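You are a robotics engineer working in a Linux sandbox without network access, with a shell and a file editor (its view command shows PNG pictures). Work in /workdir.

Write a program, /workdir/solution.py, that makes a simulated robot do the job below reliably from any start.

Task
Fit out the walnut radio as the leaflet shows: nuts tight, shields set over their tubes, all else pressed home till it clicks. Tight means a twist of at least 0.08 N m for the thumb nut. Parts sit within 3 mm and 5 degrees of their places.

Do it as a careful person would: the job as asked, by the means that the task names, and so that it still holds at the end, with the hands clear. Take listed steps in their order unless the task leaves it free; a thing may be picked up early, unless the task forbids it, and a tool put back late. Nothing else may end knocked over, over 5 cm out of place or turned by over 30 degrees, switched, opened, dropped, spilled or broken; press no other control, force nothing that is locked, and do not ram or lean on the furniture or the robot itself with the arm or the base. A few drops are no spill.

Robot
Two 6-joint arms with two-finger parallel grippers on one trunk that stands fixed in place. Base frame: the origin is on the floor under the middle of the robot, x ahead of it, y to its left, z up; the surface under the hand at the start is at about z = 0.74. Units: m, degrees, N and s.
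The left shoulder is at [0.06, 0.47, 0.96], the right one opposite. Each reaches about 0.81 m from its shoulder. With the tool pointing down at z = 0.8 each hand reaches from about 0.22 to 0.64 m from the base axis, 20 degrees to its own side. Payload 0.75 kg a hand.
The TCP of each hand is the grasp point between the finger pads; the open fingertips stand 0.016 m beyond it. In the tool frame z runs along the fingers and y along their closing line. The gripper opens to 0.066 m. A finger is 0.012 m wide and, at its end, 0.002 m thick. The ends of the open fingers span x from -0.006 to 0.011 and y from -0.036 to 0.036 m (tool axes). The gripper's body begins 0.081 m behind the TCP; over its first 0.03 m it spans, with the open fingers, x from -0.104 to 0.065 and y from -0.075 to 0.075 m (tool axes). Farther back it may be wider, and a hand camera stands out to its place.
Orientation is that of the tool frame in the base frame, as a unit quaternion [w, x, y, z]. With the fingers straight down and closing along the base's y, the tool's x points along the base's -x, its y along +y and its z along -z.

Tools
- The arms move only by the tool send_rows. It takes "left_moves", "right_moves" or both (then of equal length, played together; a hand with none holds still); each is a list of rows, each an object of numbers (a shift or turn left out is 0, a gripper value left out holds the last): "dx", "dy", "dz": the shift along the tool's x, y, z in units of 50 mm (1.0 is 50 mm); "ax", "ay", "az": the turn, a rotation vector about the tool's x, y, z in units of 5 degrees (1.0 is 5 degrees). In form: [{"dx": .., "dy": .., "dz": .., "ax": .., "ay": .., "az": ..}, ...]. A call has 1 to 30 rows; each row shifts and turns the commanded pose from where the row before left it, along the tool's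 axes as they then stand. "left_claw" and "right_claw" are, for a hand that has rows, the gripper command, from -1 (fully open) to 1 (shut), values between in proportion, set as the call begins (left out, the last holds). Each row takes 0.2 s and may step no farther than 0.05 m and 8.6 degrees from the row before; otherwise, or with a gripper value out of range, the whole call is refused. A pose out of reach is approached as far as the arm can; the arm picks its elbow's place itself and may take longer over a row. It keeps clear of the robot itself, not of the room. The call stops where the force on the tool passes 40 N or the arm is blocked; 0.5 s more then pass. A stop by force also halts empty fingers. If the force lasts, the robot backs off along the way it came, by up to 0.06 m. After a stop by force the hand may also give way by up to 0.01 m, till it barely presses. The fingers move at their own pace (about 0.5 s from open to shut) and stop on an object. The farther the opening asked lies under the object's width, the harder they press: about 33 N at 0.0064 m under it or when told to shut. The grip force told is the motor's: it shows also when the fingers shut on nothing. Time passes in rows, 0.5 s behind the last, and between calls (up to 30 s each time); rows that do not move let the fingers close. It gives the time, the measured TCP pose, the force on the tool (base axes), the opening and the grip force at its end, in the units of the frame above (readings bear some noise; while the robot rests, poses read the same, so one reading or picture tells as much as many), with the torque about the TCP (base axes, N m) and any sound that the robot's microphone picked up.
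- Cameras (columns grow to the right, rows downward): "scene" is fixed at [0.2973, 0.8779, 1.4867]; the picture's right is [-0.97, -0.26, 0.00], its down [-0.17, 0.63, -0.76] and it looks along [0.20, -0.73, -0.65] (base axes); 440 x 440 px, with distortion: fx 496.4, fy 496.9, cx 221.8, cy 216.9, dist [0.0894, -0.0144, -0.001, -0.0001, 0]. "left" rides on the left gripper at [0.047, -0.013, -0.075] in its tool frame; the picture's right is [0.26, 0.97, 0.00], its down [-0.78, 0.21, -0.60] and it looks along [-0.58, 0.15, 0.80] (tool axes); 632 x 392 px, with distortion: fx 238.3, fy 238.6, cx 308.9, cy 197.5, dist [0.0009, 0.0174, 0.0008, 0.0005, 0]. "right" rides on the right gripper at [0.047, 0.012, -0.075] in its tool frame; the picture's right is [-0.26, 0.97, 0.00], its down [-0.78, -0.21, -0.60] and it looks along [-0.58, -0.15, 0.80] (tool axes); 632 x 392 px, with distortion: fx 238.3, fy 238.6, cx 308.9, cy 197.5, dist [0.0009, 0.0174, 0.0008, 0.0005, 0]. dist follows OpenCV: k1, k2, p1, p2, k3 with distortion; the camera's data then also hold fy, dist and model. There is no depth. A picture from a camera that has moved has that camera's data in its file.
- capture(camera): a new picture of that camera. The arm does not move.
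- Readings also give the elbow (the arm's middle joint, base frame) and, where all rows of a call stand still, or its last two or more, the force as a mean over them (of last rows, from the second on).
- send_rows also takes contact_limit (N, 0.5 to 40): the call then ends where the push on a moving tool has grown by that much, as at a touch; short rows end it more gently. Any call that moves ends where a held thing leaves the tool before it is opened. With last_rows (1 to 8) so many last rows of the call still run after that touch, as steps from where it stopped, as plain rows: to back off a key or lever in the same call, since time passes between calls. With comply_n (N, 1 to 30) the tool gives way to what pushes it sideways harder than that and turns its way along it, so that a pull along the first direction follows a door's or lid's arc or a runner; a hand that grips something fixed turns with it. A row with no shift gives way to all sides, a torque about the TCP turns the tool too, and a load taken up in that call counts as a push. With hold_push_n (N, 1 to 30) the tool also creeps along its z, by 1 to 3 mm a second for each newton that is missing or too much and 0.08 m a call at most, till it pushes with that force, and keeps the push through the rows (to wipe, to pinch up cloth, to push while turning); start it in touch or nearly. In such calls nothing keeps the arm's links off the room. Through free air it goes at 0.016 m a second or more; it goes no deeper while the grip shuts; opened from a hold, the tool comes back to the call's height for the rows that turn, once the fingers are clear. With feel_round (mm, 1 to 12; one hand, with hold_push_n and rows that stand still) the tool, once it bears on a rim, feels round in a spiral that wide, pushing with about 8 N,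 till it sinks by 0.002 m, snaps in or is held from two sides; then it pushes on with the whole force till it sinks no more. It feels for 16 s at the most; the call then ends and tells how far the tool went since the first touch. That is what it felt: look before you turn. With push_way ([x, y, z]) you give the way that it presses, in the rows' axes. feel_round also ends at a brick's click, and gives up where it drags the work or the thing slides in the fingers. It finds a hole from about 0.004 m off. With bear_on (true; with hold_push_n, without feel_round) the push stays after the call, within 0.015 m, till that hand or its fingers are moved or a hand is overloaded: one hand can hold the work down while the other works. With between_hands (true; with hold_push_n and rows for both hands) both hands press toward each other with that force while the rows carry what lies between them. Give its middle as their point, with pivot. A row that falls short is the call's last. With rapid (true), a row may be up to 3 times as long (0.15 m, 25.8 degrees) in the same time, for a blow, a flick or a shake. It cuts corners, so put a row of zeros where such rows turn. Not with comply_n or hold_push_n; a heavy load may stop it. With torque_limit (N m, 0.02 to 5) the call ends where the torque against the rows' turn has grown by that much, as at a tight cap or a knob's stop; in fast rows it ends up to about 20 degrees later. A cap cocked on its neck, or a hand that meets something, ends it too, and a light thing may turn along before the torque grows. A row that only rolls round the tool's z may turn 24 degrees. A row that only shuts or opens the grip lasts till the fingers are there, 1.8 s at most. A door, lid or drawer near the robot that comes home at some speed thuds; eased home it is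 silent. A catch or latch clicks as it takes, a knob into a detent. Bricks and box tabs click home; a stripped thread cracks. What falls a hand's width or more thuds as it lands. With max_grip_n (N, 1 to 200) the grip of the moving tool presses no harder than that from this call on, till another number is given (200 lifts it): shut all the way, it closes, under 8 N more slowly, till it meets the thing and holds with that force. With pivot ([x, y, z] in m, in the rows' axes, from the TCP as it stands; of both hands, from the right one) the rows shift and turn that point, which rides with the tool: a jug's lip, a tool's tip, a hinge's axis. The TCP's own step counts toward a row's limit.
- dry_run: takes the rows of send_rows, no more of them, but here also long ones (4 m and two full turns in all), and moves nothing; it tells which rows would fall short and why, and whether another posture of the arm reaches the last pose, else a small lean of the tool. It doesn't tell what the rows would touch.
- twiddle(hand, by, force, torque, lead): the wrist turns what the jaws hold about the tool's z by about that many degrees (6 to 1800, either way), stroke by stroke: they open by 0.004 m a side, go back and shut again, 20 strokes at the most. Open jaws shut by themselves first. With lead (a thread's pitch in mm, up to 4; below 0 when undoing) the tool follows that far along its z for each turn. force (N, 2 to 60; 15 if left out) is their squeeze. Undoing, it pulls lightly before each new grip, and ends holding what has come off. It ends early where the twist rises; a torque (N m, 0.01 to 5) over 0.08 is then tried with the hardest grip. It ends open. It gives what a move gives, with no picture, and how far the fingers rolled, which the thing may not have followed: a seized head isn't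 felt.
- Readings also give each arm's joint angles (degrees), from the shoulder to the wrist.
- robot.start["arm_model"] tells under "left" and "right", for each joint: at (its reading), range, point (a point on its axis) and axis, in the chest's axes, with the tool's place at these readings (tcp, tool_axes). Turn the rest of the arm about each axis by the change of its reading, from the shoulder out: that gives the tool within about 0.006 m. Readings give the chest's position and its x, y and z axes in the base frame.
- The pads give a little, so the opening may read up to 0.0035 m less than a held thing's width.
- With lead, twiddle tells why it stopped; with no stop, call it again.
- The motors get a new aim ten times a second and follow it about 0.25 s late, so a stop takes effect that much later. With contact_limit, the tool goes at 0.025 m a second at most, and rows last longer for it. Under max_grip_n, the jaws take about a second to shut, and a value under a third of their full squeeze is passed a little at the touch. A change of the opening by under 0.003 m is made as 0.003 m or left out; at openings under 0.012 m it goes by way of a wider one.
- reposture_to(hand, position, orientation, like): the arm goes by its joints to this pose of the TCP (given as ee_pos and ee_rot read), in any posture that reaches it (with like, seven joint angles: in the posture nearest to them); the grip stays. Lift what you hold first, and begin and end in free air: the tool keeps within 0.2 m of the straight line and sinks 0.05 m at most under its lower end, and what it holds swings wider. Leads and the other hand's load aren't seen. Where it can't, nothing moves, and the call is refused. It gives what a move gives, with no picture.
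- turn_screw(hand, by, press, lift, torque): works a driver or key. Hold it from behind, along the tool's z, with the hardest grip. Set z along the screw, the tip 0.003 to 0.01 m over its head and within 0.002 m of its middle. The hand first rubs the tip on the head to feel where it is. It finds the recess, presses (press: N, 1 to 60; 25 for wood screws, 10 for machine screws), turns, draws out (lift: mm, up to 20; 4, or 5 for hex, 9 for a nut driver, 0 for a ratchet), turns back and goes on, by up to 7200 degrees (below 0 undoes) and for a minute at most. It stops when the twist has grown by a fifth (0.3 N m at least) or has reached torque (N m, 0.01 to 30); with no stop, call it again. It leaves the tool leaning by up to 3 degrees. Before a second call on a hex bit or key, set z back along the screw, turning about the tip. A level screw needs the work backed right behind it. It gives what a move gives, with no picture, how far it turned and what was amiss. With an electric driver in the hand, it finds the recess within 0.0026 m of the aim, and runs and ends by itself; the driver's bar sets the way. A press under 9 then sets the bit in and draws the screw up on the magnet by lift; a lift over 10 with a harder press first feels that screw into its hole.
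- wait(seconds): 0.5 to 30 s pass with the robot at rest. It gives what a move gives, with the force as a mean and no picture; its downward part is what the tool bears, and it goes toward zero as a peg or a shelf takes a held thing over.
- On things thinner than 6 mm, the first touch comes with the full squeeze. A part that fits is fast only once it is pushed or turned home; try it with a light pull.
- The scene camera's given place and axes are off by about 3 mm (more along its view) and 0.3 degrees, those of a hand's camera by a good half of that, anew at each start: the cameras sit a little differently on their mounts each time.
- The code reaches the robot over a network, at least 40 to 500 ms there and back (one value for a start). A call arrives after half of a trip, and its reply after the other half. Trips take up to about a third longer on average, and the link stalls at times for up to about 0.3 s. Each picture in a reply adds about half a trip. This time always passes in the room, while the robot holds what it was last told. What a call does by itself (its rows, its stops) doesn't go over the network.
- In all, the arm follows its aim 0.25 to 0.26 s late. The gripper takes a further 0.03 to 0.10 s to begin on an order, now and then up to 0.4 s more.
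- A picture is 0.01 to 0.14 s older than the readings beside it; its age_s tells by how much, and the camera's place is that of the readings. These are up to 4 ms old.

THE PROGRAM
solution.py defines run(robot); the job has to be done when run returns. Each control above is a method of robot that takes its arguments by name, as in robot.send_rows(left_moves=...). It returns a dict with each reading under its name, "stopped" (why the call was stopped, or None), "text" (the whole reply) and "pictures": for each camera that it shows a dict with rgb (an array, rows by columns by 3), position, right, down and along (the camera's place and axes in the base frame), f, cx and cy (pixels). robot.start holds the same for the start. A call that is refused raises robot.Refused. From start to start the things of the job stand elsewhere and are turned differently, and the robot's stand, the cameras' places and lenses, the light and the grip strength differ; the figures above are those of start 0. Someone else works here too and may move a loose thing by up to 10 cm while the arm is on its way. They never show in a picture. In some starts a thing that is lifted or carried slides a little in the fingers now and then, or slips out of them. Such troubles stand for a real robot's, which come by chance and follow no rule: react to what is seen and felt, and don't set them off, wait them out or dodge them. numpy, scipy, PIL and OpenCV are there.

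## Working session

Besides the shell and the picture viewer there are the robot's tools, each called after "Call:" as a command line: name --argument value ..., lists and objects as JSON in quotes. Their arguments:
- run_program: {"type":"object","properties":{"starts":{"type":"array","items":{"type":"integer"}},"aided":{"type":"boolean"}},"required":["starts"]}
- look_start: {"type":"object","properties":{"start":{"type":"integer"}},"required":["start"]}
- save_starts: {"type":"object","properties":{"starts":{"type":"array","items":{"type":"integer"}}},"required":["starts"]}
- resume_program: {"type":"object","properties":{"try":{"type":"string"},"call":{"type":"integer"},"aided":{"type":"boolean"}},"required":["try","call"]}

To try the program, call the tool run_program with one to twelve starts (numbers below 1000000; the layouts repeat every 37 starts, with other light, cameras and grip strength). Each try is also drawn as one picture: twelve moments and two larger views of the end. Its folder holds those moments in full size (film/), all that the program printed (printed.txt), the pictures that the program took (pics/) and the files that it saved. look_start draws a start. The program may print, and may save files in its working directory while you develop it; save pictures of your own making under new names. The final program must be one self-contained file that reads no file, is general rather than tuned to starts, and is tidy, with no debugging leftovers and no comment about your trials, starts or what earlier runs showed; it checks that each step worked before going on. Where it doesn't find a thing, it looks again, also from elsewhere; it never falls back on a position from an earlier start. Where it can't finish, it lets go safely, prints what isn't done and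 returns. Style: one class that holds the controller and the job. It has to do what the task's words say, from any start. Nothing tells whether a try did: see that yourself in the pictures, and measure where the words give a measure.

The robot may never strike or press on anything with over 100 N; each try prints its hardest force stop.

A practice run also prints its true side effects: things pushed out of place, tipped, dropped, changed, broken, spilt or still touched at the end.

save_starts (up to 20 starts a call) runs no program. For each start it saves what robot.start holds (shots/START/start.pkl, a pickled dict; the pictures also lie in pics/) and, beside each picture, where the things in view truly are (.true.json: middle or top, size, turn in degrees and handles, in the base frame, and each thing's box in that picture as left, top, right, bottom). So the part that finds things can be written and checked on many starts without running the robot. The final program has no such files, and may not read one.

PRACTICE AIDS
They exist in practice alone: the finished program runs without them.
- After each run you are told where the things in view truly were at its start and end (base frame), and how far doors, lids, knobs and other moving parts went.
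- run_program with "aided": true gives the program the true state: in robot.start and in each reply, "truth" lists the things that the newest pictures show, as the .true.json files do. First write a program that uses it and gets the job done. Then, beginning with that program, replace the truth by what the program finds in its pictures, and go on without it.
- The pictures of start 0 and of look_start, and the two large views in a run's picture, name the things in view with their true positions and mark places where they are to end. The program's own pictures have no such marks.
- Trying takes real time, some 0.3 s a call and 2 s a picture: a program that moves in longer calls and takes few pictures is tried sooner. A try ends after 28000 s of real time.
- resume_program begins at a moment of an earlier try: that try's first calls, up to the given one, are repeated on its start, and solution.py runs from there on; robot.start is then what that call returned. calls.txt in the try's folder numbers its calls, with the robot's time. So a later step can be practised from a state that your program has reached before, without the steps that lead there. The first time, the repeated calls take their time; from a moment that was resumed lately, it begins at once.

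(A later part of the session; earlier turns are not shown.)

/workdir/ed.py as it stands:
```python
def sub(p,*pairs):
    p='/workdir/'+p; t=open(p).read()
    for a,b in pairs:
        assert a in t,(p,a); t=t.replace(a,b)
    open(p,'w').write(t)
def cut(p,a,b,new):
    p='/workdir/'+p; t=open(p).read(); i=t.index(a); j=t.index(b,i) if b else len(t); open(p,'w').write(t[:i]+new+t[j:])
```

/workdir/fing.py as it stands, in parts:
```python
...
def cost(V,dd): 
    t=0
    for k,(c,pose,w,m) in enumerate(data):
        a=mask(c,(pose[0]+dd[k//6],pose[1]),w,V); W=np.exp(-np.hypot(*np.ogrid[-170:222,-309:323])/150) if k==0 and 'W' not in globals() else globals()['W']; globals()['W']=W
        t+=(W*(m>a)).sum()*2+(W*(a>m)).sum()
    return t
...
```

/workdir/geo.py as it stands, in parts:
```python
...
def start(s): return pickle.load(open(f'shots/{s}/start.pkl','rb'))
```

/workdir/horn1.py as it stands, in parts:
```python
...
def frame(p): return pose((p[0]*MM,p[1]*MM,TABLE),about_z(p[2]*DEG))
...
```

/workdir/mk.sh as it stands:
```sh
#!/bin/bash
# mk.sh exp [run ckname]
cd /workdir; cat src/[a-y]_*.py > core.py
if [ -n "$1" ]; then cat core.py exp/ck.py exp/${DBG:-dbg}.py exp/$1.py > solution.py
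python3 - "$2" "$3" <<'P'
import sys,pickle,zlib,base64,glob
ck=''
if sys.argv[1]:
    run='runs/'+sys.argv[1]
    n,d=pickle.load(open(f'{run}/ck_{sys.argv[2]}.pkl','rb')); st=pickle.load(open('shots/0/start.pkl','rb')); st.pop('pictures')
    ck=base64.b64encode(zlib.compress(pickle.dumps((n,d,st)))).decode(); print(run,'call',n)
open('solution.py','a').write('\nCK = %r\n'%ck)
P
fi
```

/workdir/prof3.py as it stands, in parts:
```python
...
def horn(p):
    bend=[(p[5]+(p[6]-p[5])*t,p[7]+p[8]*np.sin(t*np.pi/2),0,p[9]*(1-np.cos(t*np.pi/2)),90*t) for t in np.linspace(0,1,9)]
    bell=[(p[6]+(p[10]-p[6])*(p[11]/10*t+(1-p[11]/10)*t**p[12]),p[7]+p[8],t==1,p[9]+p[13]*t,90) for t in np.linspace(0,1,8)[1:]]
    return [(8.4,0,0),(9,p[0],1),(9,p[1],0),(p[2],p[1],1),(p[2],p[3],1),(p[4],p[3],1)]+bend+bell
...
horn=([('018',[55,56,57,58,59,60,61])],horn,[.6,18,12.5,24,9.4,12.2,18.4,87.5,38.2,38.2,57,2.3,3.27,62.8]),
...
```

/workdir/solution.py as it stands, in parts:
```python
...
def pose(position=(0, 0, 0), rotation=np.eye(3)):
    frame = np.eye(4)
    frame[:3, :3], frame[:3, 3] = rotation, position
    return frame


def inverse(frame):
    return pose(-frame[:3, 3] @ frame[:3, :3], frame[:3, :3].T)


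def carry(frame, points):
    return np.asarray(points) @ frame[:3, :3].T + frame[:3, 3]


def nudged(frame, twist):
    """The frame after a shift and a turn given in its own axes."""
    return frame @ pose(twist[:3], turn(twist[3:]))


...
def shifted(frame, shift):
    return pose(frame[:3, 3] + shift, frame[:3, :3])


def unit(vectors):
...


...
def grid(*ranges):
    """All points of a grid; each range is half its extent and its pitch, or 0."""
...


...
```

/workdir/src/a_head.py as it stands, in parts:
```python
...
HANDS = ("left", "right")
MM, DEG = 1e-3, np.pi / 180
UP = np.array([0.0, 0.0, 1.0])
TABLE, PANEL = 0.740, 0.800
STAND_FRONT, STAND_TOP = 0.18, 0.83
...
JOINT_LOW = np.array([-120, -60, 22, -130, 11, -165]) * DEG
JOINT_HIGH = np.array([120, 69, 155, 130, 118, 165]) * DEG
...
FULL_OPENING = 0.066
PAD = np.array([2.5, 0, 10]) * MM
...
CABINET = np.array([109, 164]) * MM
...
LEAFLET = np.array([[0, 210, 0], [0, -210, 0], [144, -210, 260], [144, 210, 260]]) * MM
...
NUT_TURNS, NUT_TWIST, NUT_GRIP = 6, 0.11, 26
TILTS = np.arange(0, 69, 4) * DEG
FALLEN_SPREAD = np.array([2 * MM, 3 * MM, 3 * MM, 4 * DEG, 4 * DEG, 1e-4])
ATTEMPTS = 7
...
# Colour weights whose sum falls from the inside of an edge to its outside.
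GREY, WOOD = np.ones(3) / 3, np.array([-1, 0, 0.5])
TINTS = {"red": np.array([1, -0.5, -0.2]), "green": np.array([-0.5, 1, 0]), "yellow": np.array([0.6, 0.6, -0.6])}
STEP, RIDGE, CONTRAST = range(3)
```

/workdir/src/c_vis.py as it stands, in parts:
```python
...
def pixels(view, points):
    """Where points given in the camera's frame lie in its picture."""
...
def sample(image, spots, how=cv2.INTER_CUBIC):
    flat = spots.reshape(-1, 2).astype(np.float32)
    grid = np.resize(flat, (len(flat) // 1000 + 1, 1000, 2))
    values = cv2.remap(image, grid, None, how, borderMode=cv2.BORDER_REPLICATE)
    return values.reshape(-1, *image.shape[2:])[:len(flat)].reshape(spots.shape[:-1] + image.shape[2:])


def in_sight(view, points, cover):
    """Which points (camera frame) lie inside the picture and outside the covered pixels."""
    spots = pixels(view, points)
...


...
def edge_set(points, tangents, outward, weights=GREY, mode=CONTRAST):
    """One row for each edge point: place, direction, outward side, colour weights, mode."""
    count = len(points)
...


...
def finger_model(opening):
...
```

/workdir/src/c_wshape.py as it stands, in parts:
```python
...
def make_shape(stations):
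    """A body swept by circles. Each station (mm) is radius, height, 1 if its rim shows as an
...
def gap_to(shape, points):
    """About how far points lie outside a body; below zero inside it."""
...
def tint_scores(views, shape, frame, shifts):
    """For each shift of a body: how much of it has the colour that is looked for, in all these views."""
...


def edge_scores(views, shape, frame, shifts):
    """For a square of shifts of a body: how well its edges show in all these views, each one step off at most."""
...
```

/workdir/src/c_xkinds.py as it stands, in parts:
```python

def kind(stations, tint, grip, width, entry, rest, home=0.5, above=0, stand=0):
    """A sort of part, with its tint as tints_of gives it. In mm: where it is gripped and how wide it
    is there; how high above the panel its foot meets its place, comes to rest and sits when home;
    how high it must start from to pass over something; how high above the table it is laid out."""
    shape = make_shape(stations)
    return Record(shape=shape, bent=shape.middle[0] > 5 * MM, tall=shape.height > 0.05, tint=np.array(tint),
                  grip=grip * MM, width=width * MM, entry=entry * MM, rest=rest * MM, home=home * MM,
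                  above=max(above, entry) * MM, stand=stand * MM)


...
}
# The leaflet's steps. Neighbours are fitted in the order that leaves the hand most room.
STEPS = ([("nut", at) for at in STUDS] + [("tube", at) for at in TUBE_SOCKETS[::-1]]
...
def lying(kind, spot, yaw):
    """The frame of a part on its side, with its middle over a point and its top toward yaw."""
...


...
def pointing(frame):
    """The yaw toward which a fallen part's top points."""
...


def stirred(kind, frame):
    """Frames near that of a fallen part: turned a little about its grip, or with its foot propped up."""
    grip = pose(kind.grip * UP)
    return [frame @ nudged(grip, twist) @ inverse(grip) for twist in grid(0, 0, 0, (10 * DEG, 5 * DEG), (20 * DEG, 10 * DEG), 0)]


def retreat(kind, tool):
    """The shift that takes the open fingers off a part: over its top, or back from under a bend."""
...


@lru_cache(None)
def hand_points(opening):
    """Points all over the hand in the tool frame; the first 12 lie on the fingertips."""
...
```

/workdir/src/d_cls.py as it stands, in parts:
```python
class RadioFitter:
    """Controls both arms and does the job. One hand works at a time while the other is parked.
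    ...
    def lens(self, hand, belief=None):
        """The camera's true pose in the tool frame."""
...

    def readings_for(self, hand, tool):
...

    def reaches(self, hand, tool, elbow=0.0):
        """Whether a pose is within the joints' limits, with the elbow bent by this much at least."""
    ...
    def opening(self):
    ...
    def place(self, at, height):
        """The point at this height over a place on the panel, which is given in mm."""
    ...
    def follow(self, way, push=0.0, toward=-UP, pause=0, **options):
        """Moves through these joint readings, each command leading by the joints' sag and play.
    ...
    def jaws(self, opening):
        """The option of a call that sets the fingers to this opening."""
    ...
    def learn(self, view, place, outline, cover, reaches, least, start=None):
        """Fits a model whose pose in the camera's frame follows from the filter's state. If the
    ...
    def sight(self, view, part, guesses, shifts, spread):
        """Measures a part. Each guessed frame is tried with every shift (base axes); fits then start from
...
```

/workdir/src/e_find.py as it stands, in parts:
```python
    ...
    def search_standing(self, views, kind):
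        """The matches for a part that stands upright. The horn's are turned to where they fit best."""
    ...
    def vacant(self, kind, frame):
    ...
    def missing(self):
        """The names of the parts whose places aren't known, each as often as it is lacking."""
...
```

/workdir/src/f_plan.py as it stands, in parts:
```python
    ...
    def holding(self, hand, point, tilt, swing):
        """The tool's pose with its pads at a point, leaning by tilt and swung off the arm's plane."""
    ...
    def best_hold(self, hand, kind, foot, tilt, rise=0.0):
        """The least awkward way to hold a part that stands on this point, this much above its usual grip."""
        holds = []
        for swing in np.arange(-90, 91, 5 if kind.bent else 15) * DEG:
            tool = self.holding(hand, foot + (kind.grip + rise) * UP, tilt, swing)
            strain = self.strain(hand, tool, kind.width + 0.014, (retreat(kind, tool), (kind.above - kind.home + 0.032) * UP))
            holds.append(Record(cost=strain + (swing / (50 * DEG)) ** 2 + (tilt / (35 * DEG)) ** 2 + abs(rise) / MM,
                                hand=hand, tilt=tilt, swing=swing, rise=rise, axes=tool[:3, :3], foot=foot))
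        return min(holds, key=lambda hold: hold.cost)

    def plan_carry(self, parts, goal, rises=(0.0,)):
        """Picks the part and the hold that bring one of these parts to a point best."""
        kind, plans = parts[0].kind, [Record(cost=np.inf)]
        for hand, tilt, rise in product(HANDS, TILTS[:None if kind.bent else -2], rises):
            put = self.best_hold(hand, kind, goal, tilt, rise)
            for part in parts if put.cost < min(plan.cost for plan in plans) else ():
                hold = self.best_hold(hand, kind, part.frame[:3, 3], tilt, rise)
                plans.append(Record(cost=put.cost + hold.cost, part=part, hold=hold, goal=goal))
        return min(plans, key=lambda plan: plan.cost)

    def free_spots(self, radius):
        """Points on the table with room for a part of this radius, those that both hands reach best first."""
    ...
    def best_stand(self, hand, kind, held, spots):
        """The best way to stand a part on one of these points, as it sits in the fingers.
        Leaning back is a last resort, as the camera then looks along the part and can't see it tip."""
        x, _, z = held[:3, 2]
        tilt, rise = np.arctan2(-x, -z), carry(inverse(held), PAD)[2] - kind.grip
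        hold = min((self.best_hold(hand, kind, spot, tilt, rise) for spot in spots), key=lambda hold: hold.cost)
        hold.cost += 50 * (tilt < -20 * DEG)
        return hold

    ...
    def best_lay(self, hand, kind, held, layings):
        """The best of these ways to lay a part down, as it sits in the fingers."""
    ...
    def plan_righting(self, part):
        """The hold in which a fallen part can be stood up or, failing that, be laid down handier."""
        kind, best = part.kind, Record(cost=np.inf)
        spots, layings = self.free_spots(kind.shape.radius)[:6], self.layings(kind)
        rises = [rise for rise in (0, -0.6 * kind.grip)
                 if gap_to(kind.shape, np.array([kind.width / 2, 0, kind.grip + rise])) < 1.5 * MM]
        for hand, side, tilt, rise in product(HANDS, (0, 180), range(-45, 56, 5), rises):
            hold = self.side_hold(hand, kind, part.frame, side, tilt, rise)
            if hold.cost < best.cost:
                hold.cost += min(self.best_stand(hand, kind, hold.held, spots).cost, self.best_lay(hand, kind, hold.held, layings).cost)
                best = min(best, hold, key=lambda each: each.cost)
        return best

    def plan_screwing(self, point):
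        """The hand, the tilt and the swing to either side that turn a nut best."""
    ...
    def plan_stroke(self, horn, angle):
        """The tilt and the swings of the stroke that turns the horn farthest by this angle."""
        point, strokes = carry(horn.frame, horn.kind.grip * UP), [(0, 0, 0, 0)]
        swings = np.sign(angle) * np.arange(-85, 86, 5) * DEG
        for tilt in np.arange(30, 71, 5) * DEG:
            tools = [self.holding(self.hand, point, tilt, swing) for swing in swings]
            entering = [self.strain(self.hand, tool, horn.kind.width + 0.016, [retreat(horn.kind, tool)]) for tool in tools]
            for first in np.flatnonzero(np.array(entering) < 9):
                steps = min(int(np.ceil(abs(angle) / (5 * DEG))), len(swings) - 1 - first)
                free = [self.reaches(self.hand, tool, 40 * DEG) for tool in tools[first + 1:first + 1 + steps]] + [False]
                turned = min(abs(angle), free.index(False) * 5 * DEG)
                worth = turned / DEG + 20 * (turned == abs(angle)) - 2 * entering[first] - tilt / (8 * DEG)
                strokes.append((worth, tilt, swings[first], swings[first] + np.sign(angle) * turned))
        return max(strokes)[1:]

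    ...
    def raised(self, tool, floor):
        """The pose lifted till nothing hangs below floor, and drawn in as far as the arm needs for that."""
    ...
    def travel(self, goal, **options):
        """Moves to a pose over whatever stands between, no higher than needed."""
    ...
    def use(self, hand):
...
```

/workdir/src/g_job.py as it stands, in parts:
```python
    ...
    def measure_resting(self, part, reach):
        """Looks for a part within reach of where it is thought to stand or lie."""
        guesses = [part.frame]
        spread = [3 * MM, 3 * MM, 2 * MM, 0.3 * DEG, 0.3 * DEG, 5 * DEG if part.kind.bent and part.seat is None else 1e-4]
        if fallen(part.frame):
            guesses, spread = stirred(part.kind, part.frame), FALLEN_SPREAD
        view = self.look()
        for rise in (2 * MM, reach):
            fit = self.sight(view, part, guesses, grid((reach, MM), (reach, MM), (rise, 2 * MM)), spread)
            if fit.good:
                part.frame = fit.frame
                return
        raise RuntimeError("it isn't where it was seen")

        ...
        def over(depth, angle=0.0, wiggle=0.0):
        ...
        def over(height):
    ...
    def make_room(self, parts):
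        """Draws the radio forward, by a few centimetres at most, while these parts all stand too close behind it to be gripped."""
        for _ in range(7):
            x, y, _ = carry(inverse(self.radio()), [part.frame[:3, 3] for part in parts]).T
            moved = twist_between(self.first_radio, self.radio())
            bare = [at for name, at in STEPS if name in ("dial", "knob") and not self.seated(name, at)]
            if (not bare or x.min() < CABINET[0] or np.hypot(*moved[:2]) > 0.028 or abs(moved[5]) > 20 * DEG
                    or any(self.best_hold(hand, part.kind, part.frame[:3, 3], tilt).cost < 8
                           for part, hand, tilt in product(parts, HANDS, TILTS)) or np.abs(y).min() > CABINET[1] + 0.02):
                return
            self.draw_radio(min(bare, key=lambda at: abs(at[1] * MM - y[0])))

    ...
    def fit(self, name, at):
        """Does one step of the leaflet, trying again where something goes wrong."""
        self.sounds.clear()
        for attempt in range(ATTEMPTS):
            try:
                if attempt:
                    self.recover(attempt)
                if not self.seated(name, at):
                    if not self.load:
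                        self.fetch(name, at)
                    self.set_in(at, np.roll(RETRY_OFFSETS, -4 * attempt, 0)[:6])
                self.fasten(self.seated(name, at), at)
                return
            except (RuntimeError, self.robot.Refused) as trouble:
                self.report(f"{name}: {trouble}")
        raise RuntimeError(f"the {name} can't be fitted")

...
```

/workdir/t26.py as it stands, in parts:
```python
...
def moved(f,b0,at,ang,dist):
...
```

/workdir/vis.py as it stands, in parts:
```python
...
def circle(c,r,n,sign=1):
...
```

```bash
cd /workdir && cp solution.py old/pre_tidy.py && awk 'length>120{print FILENAME":"FNR":"$0}' src/*.py
```

```text
src/a_head.py:46:FINGER_EDGES = (((-2, 0.1, 14.6), (-9.1, 1.9, -6.6), (-1, -1, 0), 14), ((8.8, 2.4, 14.4), (14.4, 13.5, -12), (1, 1, 1), 14),
src/a_head.py:72:RETRY_OFFSETS = ((0, 0), (0, 0), (-1.2, 0), (1.2, 0), (0, 1), (0, -1), (-2.2, 0.5), (2.2, -0.5), (-1.2, -1.2), (1.2, 1.2))
src/a_head.py:73:# Poses to look from, as for the left hand: place, tilt, swing and roll. Those for the radio count from its panel's middle.
src/c_vis.py:110:    return Record(frame=frame, spread=np.linalg.inv(information), share=hits.mean(), count=hits.sum(), expected=len(hits),
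src/c_vis.py:148:            edges.append(edge_set(points * side, unit(points[-1] - points[0]) * side, np.multiply(outward, side), -GREY, STEP))
src/c_wshape.py:32:    return Record(walls=walls, inside=inside[::len(inside) // 17], rims=rims, cones=cones, height=rims[:, 2].max(), radius=radius.max(),
src/c_wshape.py:49:    return np.where(out > cones.flare * within, wall, np.where(within == height, -wall, np.abs(height - within))).min(-1)
src/c_xkinds.py:15:                 (17.5, 57.3, 1), (17.5, 60.9, 0), (16.5, 62, 0), (12.2, 62, 1)], tint, grip=44, width=33.4, entry=10.8, rest=2)
src/c_xkinds.py:25:    "tube": kind([(14.5, 0, 1), (14.5, 29.3, 1), (14, 29.3, 0), (15.3, 38, 0), (17.05, 48, 0), (18.5, 58, 0), (19, 65, 0),
src/c_xkinds.py:26:                  (18.8, 70.9, 1), (18, 75, 0), (16.6, 80, 0), (13.5, 84, 0), (8.1, 87.5, 0), (3.1, 90, 0)], (-0.8, 0.03, 0.08),
src/c_xkinds.py:68:    return [frame @ nudged(grip, twist) @ inverse(grip) for twist in grid(0, 0, 0, (10 * DEG, 5 * DEG), (20 * DEG, 10 * DEG), 0)]
src/c_xkinds.py:87:        box = np.stack(np.meshgrid(*[np.linspace(a, b, (b - a) // 16 + 2) for a, b in zip(low, high)]), -1).reshape(-1, 3)
src/d_cls.py:207:        """The pixels of the rings painted round the shafts, which look like a dial's rim, but for those behind a body."""
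src/d_cls.py:211:                cv2.circle(rings, pixels(view, point).round().astype(int).tolist(), round(2.1 * MM * view.focal[0] / point[2]), 1, -1)
src/d_cls.py:241:        return self.learn(view, lambda belief: inverse(self.lens(view.hand, belief)), lambda eye: finger_model(view.opening),
src/e_find.py:18:        edges = np.vstack([edge_set(np.linspace(a, b, 30), unit(b - a), UP) for a, b in zip(LEAFLET, np.roll(LEAFLET, 1, 0))])
src/e_find.py:63:                    scores = np.sqrt(tint_scores(near, kind.shape, frame, shifts)) * edge_scores(near, kind.shape, frame, shifts)
src/e_find.py:83:            if len(places) < 8 and self.vacant(kind, frame) and all(np.linalg.norm(spot - place) > 0.03 for place in places):
src/e_find.py:85:                near = [view for view in views if in_sight(view, carry(view.to_camera @ frame, kind.shape.inside), view.busy).all()]
src/e_find.py:88:                    fits = [self.sight(view, Record(kind=kind), stirred(kind, way), shifts, FALLEN_SPREAD) for view in near[:4]]
src/e_find.py:111:        standing = [(*match, name) for name in set(self.missing()) for match in self.search_standing(views, KINDS[name])]
src/f_plan.py:13:            gaps = np.min([gaps, points[:, 2] - TABLE, np.maximum(points[:, 0] - STAND_FRONT, points[:, 2] - STAND_TOP)], 0)
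src/f_plan.py:32:        joints, straightest, spare = every[0] / DEG, every[:, 2].min() / DEG, np.minimum(every - JOINT_LOW, JOINT_HIGH - every).min() / DEG
src/f_plan.py:33:        return ((max(0, 14 - gaps.min() / MM) / 4) ** 2 + (max(0, 60 - joints[2]) / 14) ** 2 + (max(0, 38 - straightest) / 6) ** 2
src/f_plan.py:46:            strain = self.strain(hand, tool, kind.width + 0.014, (retreat(kind, tool), (kind.above - kind.home + 0.032) * UP))
src/f_plan.py:67:        return sorted(spots, key=lambda spot: max(np.linalg.norm(spot - shoulder) for shoulder in self.shoulder.values()))
src/f_plan.py:92:        return Record(cost=self.strain(hand, tool, kind.width + 0.014, [retreat(kind, tool)]), hand=hand, tilt=tilt * DEG,
src/f_plan.py:96:        """For each way that a part may point: the frames on the table from which it is righted best, and at what cost."""
src/f_plan.py:109:            holds.append(Record(cost=cost + self.strain(hand, tool, kind.width + 0.014, [retreat(kind, tool)]), tool=tool))
src/f_plan.py:121:                hold.cost += min(self.best_stand(hand, kind, hold.held, spots).cost, self.best_lay(hand, kind, hold.held, layings).cost)
src/f_plan.py:131:                strain = max(strain, *(self.strain(hand, self.holding(hand, point, tilt, side * swing), 0.03) for side in (1, -1)))
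src/f_plan.py:141:            entering = [self.strain(self.hand, tool, horn.kind.width + 0.016, [retreat(horn.kind, tool)]) for tool in tools]
src/f_plan.py:144:                free = [self.reaches(self.hand, tool, 40 * DEG) for tool in tools[first + 1:first + 1 + steps]] + [False]
src/f_plan.py:171:            leaning = [self.readings_for(self.hand, nudged(nudged(start, twist), (0, 0, 0, 0, lean * DEG, 0))) for lean in range(40)]
src/g_job.py:7:        spread = [3 * MM, 3 * MM, 2 * MM, 0.3 * DEG, 0.3 * DEG, 5 * DEG if part.kind.bent and part.seat is None else 1e-4]
src/g_job.py:186:        hand, axes = min(holds, key=lambda hold: hold[1][2, 2] + self.strain(hold[0], pose(point - hold[1] @ PAD, hold[1]), 0.024, [0.03 * way]))
src/g_job.py:199:            stopped = self.follow([self.readings_for(hand, shifted(over(0), (drawn + 0.005) * way))], force, way + 0.3 * UP)
src/g_job.py:208:        """Draws the radio forward, by a few centimetres at most, while these parts all stand too close behind it to be gripped."""
src/g_job.py:215:                           for part, hand, tilt in product(parts, HANDS, TILTS)) or np.abs(y).min() > CABINET[1] + 0.02):
src/g_job.py:300:        self.travel(self.raised(self.holding(self.hand, np.r_[point[:2], 1.07], 10 * DEG, 0), PANEL), **self.jaws(FULL_OPENING))
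src/g_job.py:305:            fit = self.sight(view, horn, guesses, grid((2 * MM, MM), (2 * MM, MM), 0), [MM, MM, MM, 0.5 * DEG, 0.5 * DEG, 3 * DEG])
src/g_job.py:334:        fit = self.sight(view, part, [part.frame], grid((2 * MM, MM), (2 * MM, MM), (reach, MM)), [MM, MM, 2 * MM, DEG, DEG, 1e-4])
src/g_job.py:343:        hold = min((self.best_hold(hand, kind, foot, tilt) for hand, tilt in product(HANDS, TILTS)), key=lambda hold: hold.cost)
src/g_job.py:345:        self.travel(self.holding(hold.hand, foot + kind.grip * UP, hold.tilt, hold.swing), **self.jaws(kind.width + 0.016))
src/g_job.py:395:        if self.load and self.load.kind.bent and self.load.seat is None and self.opening() > self.load.kind.width - 5 * MM:
```

```bash
cd /workdir && cat > e17.py <<'E'
from ed import *
sub('src/a_head.py',
('''FINGER_EDGES = (((-2, 0.1, 14.6), (-9.1, 1.9, -6.6), (-1, -1, 0), 14), ((8.8, 2.4, 14.4), (14.4, 13.5, -12), (1, 1, 1), 14),
''','''FINGER_EDGES = (((-2, 0.1, 14.6), (-9.1, 1.9, -6.6), (-1, -1, 0), 14),
                ((8.8, 2.4, 14.4), (14.4, 13.5, -12), (1, 1, 1), 14),
'''),
('''(0, 1), (0, -1), (-2.2, 0.5), (2.2, -0.5), (-1.2, -1.2), (1.2, 1.2))
''','''(0, 1), (0, -1),
                 (-2.2, 0.5), (2.2, -0.5), (-1.2, -1.2), (1.2, 1.2))
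'''),
('''place, tilt, swing and roll. Those for the radio count from its panel's middle.
''','''place, tilt, swing and roll.
# Those for the radio and its panel count from the panel's middle.
'''),
('''TILTS = np.arange(0, 69, 4) * DEG
''','''# How far the fingers may lean from straight down, how a fallen part's pose may be off, and the tries for a step.
TILTS = np.arange(0, 69, 4) * DEG
'''),
('''GREY, WOOD = np.ones(3) / 3, np.array([-1, 0, 0.5])
TINTS = {"red": np.array([1, -0.5, -0.2]), "green": np.array([-0.5, 1, 0]), "yellow": np.array([0.6, 0.6, -0.6])}
''','''GREY, WOOD = np.ones(3) / 3, np.array([-1, 0, 0.5])
TINTS = {"red": np.array([1, -0.5, -0.2]), "green": np.array([-0.5, 1, 0]), "yellow": np.array([0.6, 0.6, -0.6])}
# How an edge shows: as a fall of that sum, as a thin bright line, or as any change of colour.
'''))
sub('src/c_vis.py',
('''    grid = np.resize(flat, (len(flat) // 1000 + 1, 1000, 2))
    values = cv2.remap(image, grid, None,''','''    rows = np.resize(flat, (len(flat) // 1000 + 1, 1000, 2))
    values = cv2.remap(image, rows, None,'''),
('''count=hits.sum(), expected=len(hits),
                  merit=''','''count=hits.sum(),
                  expected=len(hits), merit='''),
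('''            edges.append(edge_set(points * side, unit(points[-1] - points[0]) * side, np.multiply(outward, side), -GREY, STEP))
''','''            along = unit(points[-1] - points[0])
            edges.append(edge_set(points * side, along * side, np.multiply(outward, side), -GREY, STEP))
'''))
sub('src/c_wshape.py',
('''rims=rims, cones=cones, height=rims[:, 2].max(), radius=radius.max(),
                  middle=middle,''','''rims=rims, cones=cones, middle=middle,
                  height=rims[:, 2].max(), radius=radius.max(),'''),
('''    return np.where(out > cones.flare * within, wall, np.where(within == height, -wall, np.abs(height - within))).min(-1)
''','''    in_line = np.where(within == height, -wall, np.abs(height - within))
    return np.where(out > cones.flare * within, wall, in_line).min(-1)
'''))
cut('src/c_xkinds.py','def kind(','# The leaflet\'s steps.','''def make_kind(stations, tint, grip, width, entry, rest, home=0.5, above=0, stand=0):
    """A sort of part, with its tint as tints_of gives it. In mm: where it is gripped and how wide it
    is there; how high above the panel its foot meets its place, comes to rest and sits when home;
    how high it must start from to pass over something; how high above the table it is laid out."""
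    shape = make_shape(stations)
    return Record(shape=shape, bent=shape.middle[0] > 5 * MM, tall=shape.height > 0.05, tint=np.array(tint),
                  grip=grip * MM, width=width * MM, entry=entry * MM, rest=rest * MM, home=home * MM,
                  above=max(above, entry) * MM, stand=stand * MM)


NUT = [(9.5, 0, 1), (9.5, 14, 1), (2.6, 14, 1)]
TUBE = [(14.5, 0, 1), (14.5, 29.3, 1), (14, 29.3, 0), (15.3, 38, 0), (17.05, 48, 0), (18.5, 58, 0), (19, 65, 0),
        (18.8, 70.9, 1), (18, 75, 0), (16.6, 80, 0), (13.5, 84, 0), (8.1, 87.5, 0), (3.1, 90, 0)]
SHIELD = [(23.8, 0, 1), (23.8, 95.8, 1), (20.9, 100, 1), (6.8, 100, 1)]
COIL = [(15.7, 0, 1), (15.7, 17.9, 0), (16.7, 17.9, 1), (16.7, 54.5, 1), (15.7, 54.5, 0), (15.7, 57.3, 0),
        (17.5, 57.3, 1), (17.5, 60.9, 0), (16.5, 62, 0), (12.2, 62, 1)]
DIAL = [(27, 0, 1), (27, 2.1, 0), (15, 9.6, 0), (15, 21.6, 1), (13.5, 23.1, 0), (6, 24, 0)]
KNOB = [(13.1, 0, 1), (13.1, 21.9, 1), (11.5, 23, 0), (6, 24, 0)]
DRIVER = [(23.9, 0, 1), (23.9, 25, 0), (22.5, 26.7, 1), (14.1, 26.7, 0), (14.1, 45.8, 0), (13.8, 46.1, 1),
          (10.9, 46.1, 1)]
HORN = ([(9, 0, 1), (9, 17.8, 0), (12.2, 17.8, 1), (12.2, 24, 1), (9, 24, 1)]
        + [(12.55 + 6.05 * t, 87.9 + 39.7 * np.sin(t * np.pi / 2), 0, 39.7 * (1 - np.cos(t * np.pi / 2)), 90 * t)
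           for t in np.linspace(0, 1, 9)]
        + [(18.6 + 38.9 * (0.24 * t + 0.76 * t ** 3.5), 127.6, t == 1, 39.7 + 60 * t, 90)
           for t in np.linspace(0, 1, 8)[1:]])
KINDS = {
    "nut": make_kind(NUT, (-0.9, 0.22, -0.67), grip=8.5, width=18.8, entry=20, rest=13, home=8.4),
    "tube": make_kind(TUBE, (-0.8, 0.03, 0.08), grip=62, width=36, entry=15.3, rest=2, stand=6),
    "shield": make_kind(SHIELD, (-0.2, 0, 0.04), grip=78, width=47.6, entry=15.3, rest=0, above=90),
    "red coil": make_kind(COIL, (-0.75, 1, 0.07), grip=44, width=33.4, entry=10.8, rest=2),
    "green coil": make_kind(COIL, (-0.8, -0.78, -0.42), grip=44, width=33.4, entry=10.8, rest=2),
    "yellow coil": make_kind(COIL, (-0.4, 0.16, -1.05), grip=44, width=33.4, entry=10.8, rest=2),
    "dial": make_kind(DIAL, (-1.2, 0, 0.15), grip=18, width=29, entry=12, rest=2.5, home=1),
    "knob": make_kind(KNOB, (-0.75, 0.42, -0.26), grip=13, width=26, entry=12, rest=2.5, home=1),
    "driver": make_kind(DRIVER, (-0.25, 0, 0.09), grip=37, width=27.6, entry=9.1, rest=2),
    "horn": make_kind(HORN, (-1.1, 0, 0.12), grip=36, width=19.6, entry=46, rest=30.5, home=28.3, stand=6),
}
''')
sub('src/c_xkinds.py',
('''    grip = pose(kind.grip * UP)
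    return [frame @ nudged(grip, twist) @ inverse(grip) for twist in grid(0, 0, 0, (10 * DEG, 5 * DEG), (20 * DEG, 10 * DEG), 0)]
''','''    grip, twists = pose(kind.grip * UP), grid(0, 0, 0, (10 * DEG, 5 * DEG), (20 * DEG, 10 * DEG), 0)
    return [frame @ nudged(grip, twist) @ inverse(grip) for twist in twists]
'''),
('''        box = np.stack(np.meshgrid(*[np.linspace(a, b, (b - a) // 16 + 2) for a, b in zip(low, high)]), -1).reshape(-1, 3)
''','''        ticks = [np.linspace(a, b, (b - a) // 16 + 2) for a, b in zip(low, high)]
        box = np.stack(np.meshgrid(*ticks), -1).reshape(-1, 3)
'''))
sub('src/d_cls.py',
('''"""The pixels of the rings painted round the shafts, which look like a dial's rim, but for those behind a body."""''',
 '''"""The pixels of the rings painted round the shafts, which look like a dial's rim, where no body hides them."""'''),
('''                cv2.circle(rings, pixels(view, point).round().astype(int).tolist(), round(2.1 * MM * view.focal[0] / point[2]), 1, -1)
''','''                radius = round(2.1 * MM * view.focal[0] / point[2])
                cv2.circle(rings, pixels(view, point).round().astype(int).tolist(), radius, 1, -1)
'''),
('''        return self.learn(view, lambda belief: inverse(self.lens(view.hand, belief)), lambda eye: finger_model(view.opening),
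                          np.zeros_like(view.fingers), (12, 10, 6, 4, 3, 2), 0.8)
''','''        edges = finger_model(view.opening)
        return self.learn(view, lambda belief: inverse(self.lens(view.hand, belief)), lambda eye: edges,
                          np.zeros_like(view.fingers), (12, 10, 6, 4, 3, 2), 0.8)
'''))
sub('src/e_find.py',
('''        edges = np.vstack([edge_set(np.linspace(a, b, 30), unit(b - a), UP) for a, b in zip(LEAFLET, np.roll(LEAFLET, 1, 0))])
''','''        sides = zip(LEAFLET, np.roll(LEAFLET, 1, 0))
        edges = np.vstack([edge_set(np.linspace(a, b, 30), unit(b - a), UP) for a, b in sides])
'''),
('''                    scores = np.sqrt(tint_scores(near, kind.shape, frame, shifts)) * edge_scores(near, kind.shape, frame, shifts)
''','''                    tints = tint_scores(near, kind.shape, frame, shifts)
                    scores = np.sqrt(tints) * edge_scores(near, kind.shape, frame, shifts)
'''),
('''            if len(places) < 8 and self.vacant(kind, frame) and all(np.linalg.norm(spot - place) > 0.03 for place in places):
                places.append(spot)
                near = [view for view in views if in_sight(view, carry(view.to_camera @ frame, kind.shape.inside), view.busy).all()]
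                near.sort(key=lambda view: np.linalg.norm(carry(view.to_camera, spot)))
                for way in (frame, lying(kind, spot, pointing(frame) + np.pi)):
                    fits = [self.sight(view, Record(kind=kind), stirred(kind, way), shifts, FALLEN_SPREAD) for view in near[:4]]
''','''            apart = all(np.linalg.norm(spot - place) > 0.03 for place in places)
            if len(places) < 8 and apart and self.vacant(kind, frame):
                places.append(spot)
                inside = carry(frame, kind.shape.inside)
                near = [view for view in views if in_sight(view, carry(view.to_camera, inside), view.busy).all()]
                near.sort(key=lambda view: np.linalg.norm(carry(view.to_camera, spot)))
                for way in (frame, lying(kind, spot, pointing(frame) + np.pi)):
                    fits = [self.sight(view, Record(kind=kind), stirred(kind, way), shifts, FALLEN_SPREAD)
                            for view in near[:4]]
'''),
('''        standing = [(*match, name) for name in set(self.missing()) for match in self.search_standing(views, KINDS[name])]
''','''        standing = [(*match, name) for name in sorted(set(self.missing()))
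                    for match in self.search_standing(views, KINDS[name])]
'''))
sub('src/f_plan.py',
('''            gaps = np.min([gaps, points[:, 2] - TABLE, np.maximum(points[:, 0] - STAND_FRONT, points[:, 2] - STAND_TOP)], 0)
''','''            off_stand = np.maximum(points[:, 0] - STAND_FRONT, points[:, 2] - STAND_TOP)
            gaps = np.min([gaps, points[:, 2] - TABLE, off_stand], 0)
'''),
('''        joints, straightest, spare = every[0] / DEG, every[:, 2].min() / DEG, np.minimum(every - JOINT_LOW, JOINT_HIGH - every).min() / DEG
        return ((max(0, 14 - gaps.min() / MM) / 4) ** 2 + (max(0, 60 - joints[2]) / 14) ** 2 + (max(0, 38 - straightest) / 6) ** 2
                + (max(0, 35 - joints[4]) / 14) ** 2 + (joints[3] / 70) ** 2 + (max(0, 6 - spare) / 2) ** 2)
''','''        elbow, roll, wrist = every[0, 2:5] / DEG
        straightest, spare = every[:, 2].min() / DEG, np.minimum(every - JOINT_LOW, JOINT_HIGH - every).min() / DEG
        lacks = ((14 - gaps.min() / MM) / 4, (60 - elbow) / 14, (38 - straightest) / 6,
                 (35 - wrist) / 14, abs(roll) / 70, (6 - spare) / 2)
        return sum(max(0, lack) ** 2 for lack in lacks)
'''),
('''        holds = []
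        for swing in np.arange(-90, 91, 5 if kind.bent else 15) * DEG:''','''        holds, lift = [], (kind.above - kind.home + 0.032) * UP
        for swing in np.arange(-90, 91, 5 if kind.bent else 15) * DEG:'''),
('''(retreat(kind, tool), (kind.above - kind.home + 0.032) * UP))''','''(retreat(kind, tool), lift))'''),
('''        return sorted(spots, key=lambda spot: max(np.linalg.norm(spot - shoulder) for shoulder in self.shoulder.values()))
''','''        return sorted(spots, key=lambda spot: max(np.linalg.norm(spot - self.shoulder[hand]) for hand in HANDS))
'''),
('''        return Record(cost=self.strain(hand, tool, kind.width + 0.014, [retreat(kind, tool)]), hand=hand, tilt=tilt * DEG,
                      swing=swing,''','''        return Record(cost=self.strain(hand, tool, kind.width + 0.014, [retreat(kind, tool)]), hand=hand,
                      tilt=tilt * DEG, swing=swing,'''),
('''"""For each way that a part may point: the frames on the table from which it is righted best, and at what cost."""''',
 '''"""For each way that a part may point: the frames on the table from which it is righted best, with costs."""'''),
('''            holds.append(Record(cost=cost + self.strain(hand, tool, kind.width + 0.014, [retreat(kind, tool)]), tool=tool))
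''','''            strain = self.strain(hand, tool, kind.width + 0.014, [retreat(kind, tool)])
            holds.append(Record(cost=cost + strain, tool=tool))
'''),
('''spots).cost, self.best_lay(hand, kind, hold.held, layings).cost)
''','''spots).cost,
                                 self.best_lay(hand, kind, hold.held, layings).cost)
'''),
('''                strain = max(strain, *(self.strain(hand, self.holding(hand, point, tilt, side * swing), 0.03) for side in (1, -1)))
''','''                ends = [self.holding(hand, point, tilt, side * swing) for side in (1, -1)]
                strain = max(strain, *(self.strain(hand, end, 0.03) for end in ends))
'''),
('''        point, strokes = carry(horn.frame, horn.kind.grip * UP), [(0, 0, 0, 0)]
''','''        kind = horn.kind
        point, strokes = carry(horn.frame, kind.grip * UP), [(0, 0, 0, 0)]
'''),
('''horn.kind.width + 0.016, [retreat(horn.kind, tool)])''','''kind.width + 0.016, [retreat(kind, tool)])'''),
('''                free = [self.reaches(self.hand, tool, 40 * DEG) for tool in tools[first + 1:first + 1 + steps]] + [False]
''','''                free = [self.reaches(self.hand, tool, 40 * DEG) for tool in tools[first + 1:][:steps]] + [False]
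'''),
('''            leaning = [self.readings_for(self.hand, nudged(nudged(start, twist), (0, 0, 0, 0, lean * DEG, 0))) for lean in range(40)]
''','''            tool = nudged(start, twist)
            leaning = [self.readings_for(self.hand, nudged(tool, (0, 0, 0, 0, lean * DEG, 0))) for lean in range(40)]
'''))
sub('src/g_job.py',
('''        guesses = [part.frame]
        spread = [3 * MM, 3 * MM, 2 * MM, 0.3 * DEG, 0.3 * DEG, 5 * DEG if part.kind.bent and part.seat is None else 1e-4]
''','''        yaw = 5 * DEG if part.kind.bent and part.seat is None else 1e-4
        guesses, spread = [part.frame], [3 * MM, 3 * MM, 2 * MM, 0.3 * DEG, 0.3 * DEG, yaw]
'''),
('''        hand, axes = min(holds, key=lambda hold: hold[1][2, 2] + self.strain(hold[0], pose(point - hold[1] @ PAD, hold[1]), 0.024, [0.03 * way]))
''','''        costs = [axes[2, 2] + self.strain(hand, pose(point - axes @ PAD, axes), 0.024, [0.03 * way])
                 for hand, axes in holds]
        hand, axes = holds[np.argmin(costs)]
'''),
('''            stopped = self.follow([self.readings_for(hand, shifted(over(0), (drawn + 0.005) * way))], force, way + 0.3 * UP)
''','''            goal = shifted(over(0), (drawn + 0.005) * way)
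            stopped = self.follow([self.readings_for(hand, goal)], force, way + 0.3 * UP)
'''),
('''"""Draws the radio forward, by a few centimetres at most, while these parts all stand too close behind it to be gripped."""''',
 '''"""Draws the radio forward by a few centimetres at most, while these parts stand too close behind it to grip."""'''),
('''            if (not bare or x.min() < CABINET[0] or np.hypot(*moved[:2]) > 0.028 or abs(moved[5]) > 20 * DEG
                    or any(self.best_hold(hand, part.kind, part.frame[:3, 3], tilt).cost < 8
                           for part, hand, tilt in product(parts, HANDS, TILTS)) or np.abs(y).min() > CABINET[1] + 0.02):
                return
''','''            behind = x.min() >= CABINET[0] and np.abs(y).min() <= CABINET[1] + 0.02
            if (not bare or not behind or np.hypot(*moved[:2]) > 0.028 or abs(moved[5]) > 20 * DEG
                    or any(self.best_hold(hand, part.kind, part.frame[:3, 3], tilt).cost < 8
                           for part, hand, tilt in product(parts, HANDS, TILTS))):
                return
'''),
('''        self.travel(self.raised(self.holding(self.hand, np.r_[point[:2], 1.07], 10 * DEG, 0), PANEL), **self.jaws(FULL_OPENING))
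''','''        tool = self.holding(self.hand, np.r_[point[:2], 1.07], 10 * DEG, 0)
        self.travel(self.raised(tool, PANEL), **self.jaws(FULL_OPENING))
'''),
('''grid((2 * MM, MM), (2 * MM, MM), 0), [MM, MM, MM, 0.5 * DEG, 0.5 * DEG, 3 * DEG])
''','''grid((2 * MM, MM), (2 * MM, MM), 0),
                             [MM, MM, MM, 0.5 * DEG, 0.5 * DEG, 3 * DEG])
'''),
('''(2 * MM, MM), (reach, MM)), [MM, MM, 2 * MM, DEG, DEG, 1e-4])
''','''(2 * MM, MM), (reach, MM)),
                         [MM, MM, 2 * MM, DEG, DEG, 1e-4])
'''),
('''        hold = min((self.best_hold(hand, kind, foot, tilt) for hand, tilt in product(HANDS, TILTS)), key=lambda hold: hold.cost)
        self.use(hold.hand)
        self.travel(self.holding(hold.hand, foot + kind.grip * UP, hold.tilt, hold.swing), **self.jaws(kind.width + 0.016))
''','''        hold = cheapest(self.best_hold(hand, kind, foot, tilt) for hand, tilt in product(HANDS, TILTS))
        self.use(hold.hand)
        tool = self.holding(hold.hand, foot + kind.grip * UP, hold.tilt, hold.swing)
        self.travel(tool, **self.jaws(kind.width + 0.016))
'''),
('''        if self.load and self.load.kind.bent and self.load.seat is None and self.opening() > self.load.kind.width - 5 * MM:
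''','''        load = self.load
        if load and load.kind.bent and load.seat is None and self.opening() > load.kind.width - 5 * MM:
'''))
sub('src/f_plan.py',
('''min(holds, key=lambda hold: hold.cost)''','''cheapest(holds)'''),
('''min(plans, key=lambda plan: plan.cost)''','''cheapest(plans)'''),
('''put.cost < min(plan.cost for plan in plans)''','''put.cost < cheapest(plans).cost'''),
('''min((self.best_hold(hand, kind, spot, tilt, rise) for spot in spots), key=lambda hold: hold.cost)''','''cheapest(self.best_hold(hand, kind, spot, tilt, rise) for spot in spots)'''),
('''min(best, hold, key=lambda each: each.cost)''','''cheapest((best, hold))'''))
sub('src/c_xkinds.py',('''@lru_cache(None)
def hand_points''','''def cheapest(plans):
    return min(plans, key=lambda plan: plan.cost)


@lru_cache(None)
def hand_points'''))
E
python3 e17.py && cat src/*.py > solution.py && awk 'length>120{print FILENAME":"FNR":"$0}' src/*.py; ./mk.sh; python3 - <<'E'
import sys,importlib.util,pickle,numpy as np
def load(p,n):
    s=importlib.util.spec_from_file_location(n,p); m=importlib.util.module_from_spec(s); s.loader.exec_module(m); return m
a=load('/workdir/old/pre_tidy.py','a'); b=load('/workdir/solution.py','b')
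for k in a.KINDS:
    x,y=a.KINDS[k],b.KINDS[k]
    for f in vars(x):
        if f!='shape': assert np.allclose(getattr(x,f),getattr(y,f)),(k,f)
    for f in ('walls','rims','inside','middle','span','height','radius'): assert np.allclose(getattr(x.shape,f),getattr(y.shape,f))
assert np.allclose(a.hand_points(.03),b.hand_points(.03)); assert np.allclose(a.finger_model(.06),b.finger_model(.06))
P=np.random.rand(100,3)*.1; assert np.allclose(a.gap_to(a.KINDS['horn'].shape,P),b.gap_to(b.KINDS['horn'].shape,P))
st=pickle.load(open('/workdir/shots/0/start.pkl','rb'))
fa,fb=(m.RadioFitter(m.Record(start=st)) for m in (a,b))
for f,m in((fa,a),(fb,b)):
    print(f.plan_screwing(f.place((-2,-88),.02)), f.best_hold('left',m.KINDS['tube'],np.array([.45,.3,.746]),.5).cost, f.plan_stroke(m.Record(kind=m.KINDS['horn'],frame=m.pose(f.place((68,-25),.03))),2.),len(f.free_spots(.02)))
E
```

```text
('right', np.float64(0.3490658503988659), np.float64(1.2217304763960306)) 1.9299931340692225 (np.float64(0.9599310885968813), np.float64(-0.6108652381980153), np.float64(0.5235987755982989)) 75
('right', np.float64(0.3490658503988659), np.float64(1.2217304763960306)) 1.9299931340692225 (np.float64(0.9599310885968813), np.float64(-0.6108652381980153), np.float64(0.5235987755982989)) 75
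```

```bash
cd /workdir && sed -i 's/except (RuntimeError, self.robot.Refused)/except (RuntimeError, ValueError, self.robot.Refused)/' src/g_job.py && ./mk.sh && cat src/*.py > solution.py && rm -rf old/src10 && cp -r src old/src10 && cp solution.py old/final1.py && python3 -c "import solution" && tail -50 solution.py
```

```text
                if attempt:
                    self.recover(attempt)
                if not self.seated(name, at):
                    if not self.load:
                        self.fetch(name, at)
                    self.set_in(at, np.roll(RETRY_OFFSETS, -4 * attempt, 0)[:6])
                self.fasten(self.seated(name, at), at)
                return
            except (RuntimeError, ValueError, self.robot.Refused) as trouble:
                self.report(f"{name}: {trouble}")
        raise RuntimeError(f"the {name} can't be fitted")

    def prepare(self):
        for self.hand in HANDS[::-1]:
            self.anchor()
        for self.hand in HANDS[::-1]:
            self.go(self.facing((0.33, 0.45, 1.05), 10))
        for hand in HANDS:
            self.use(hand)
            self.calibrate()
        self.first_radio = self.radio()
        self.find_leaflet()
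        self.survey()

    def report(self, text):
        print(text)

    def finish(self):
        """Leaves the working hand empty and clear of the bench."""
        try:
            if self.load:
                self.anchor()
                self.free_hand()
            self.park()
        except (RuntimeError, ValueError, self.robot.Refused) as trouble:
            self.report(f"The hand couldn't be taken clear: {trouble}")

    def work(self):
        try:
            self.prepare()
            for name, at in STEPS:
                self.fit(name, at)
                self.done += 1
        except (RuntimeError, ValueError, self.robot.Refused) as trouble:
            self.report(f"Stopped, as {trouble}. Not fitted: " + ", ".join(name for name, _ in STEPS[self.done:]))
        self.finish()


def run(robot):
    RadioFitter(robot).work()
```

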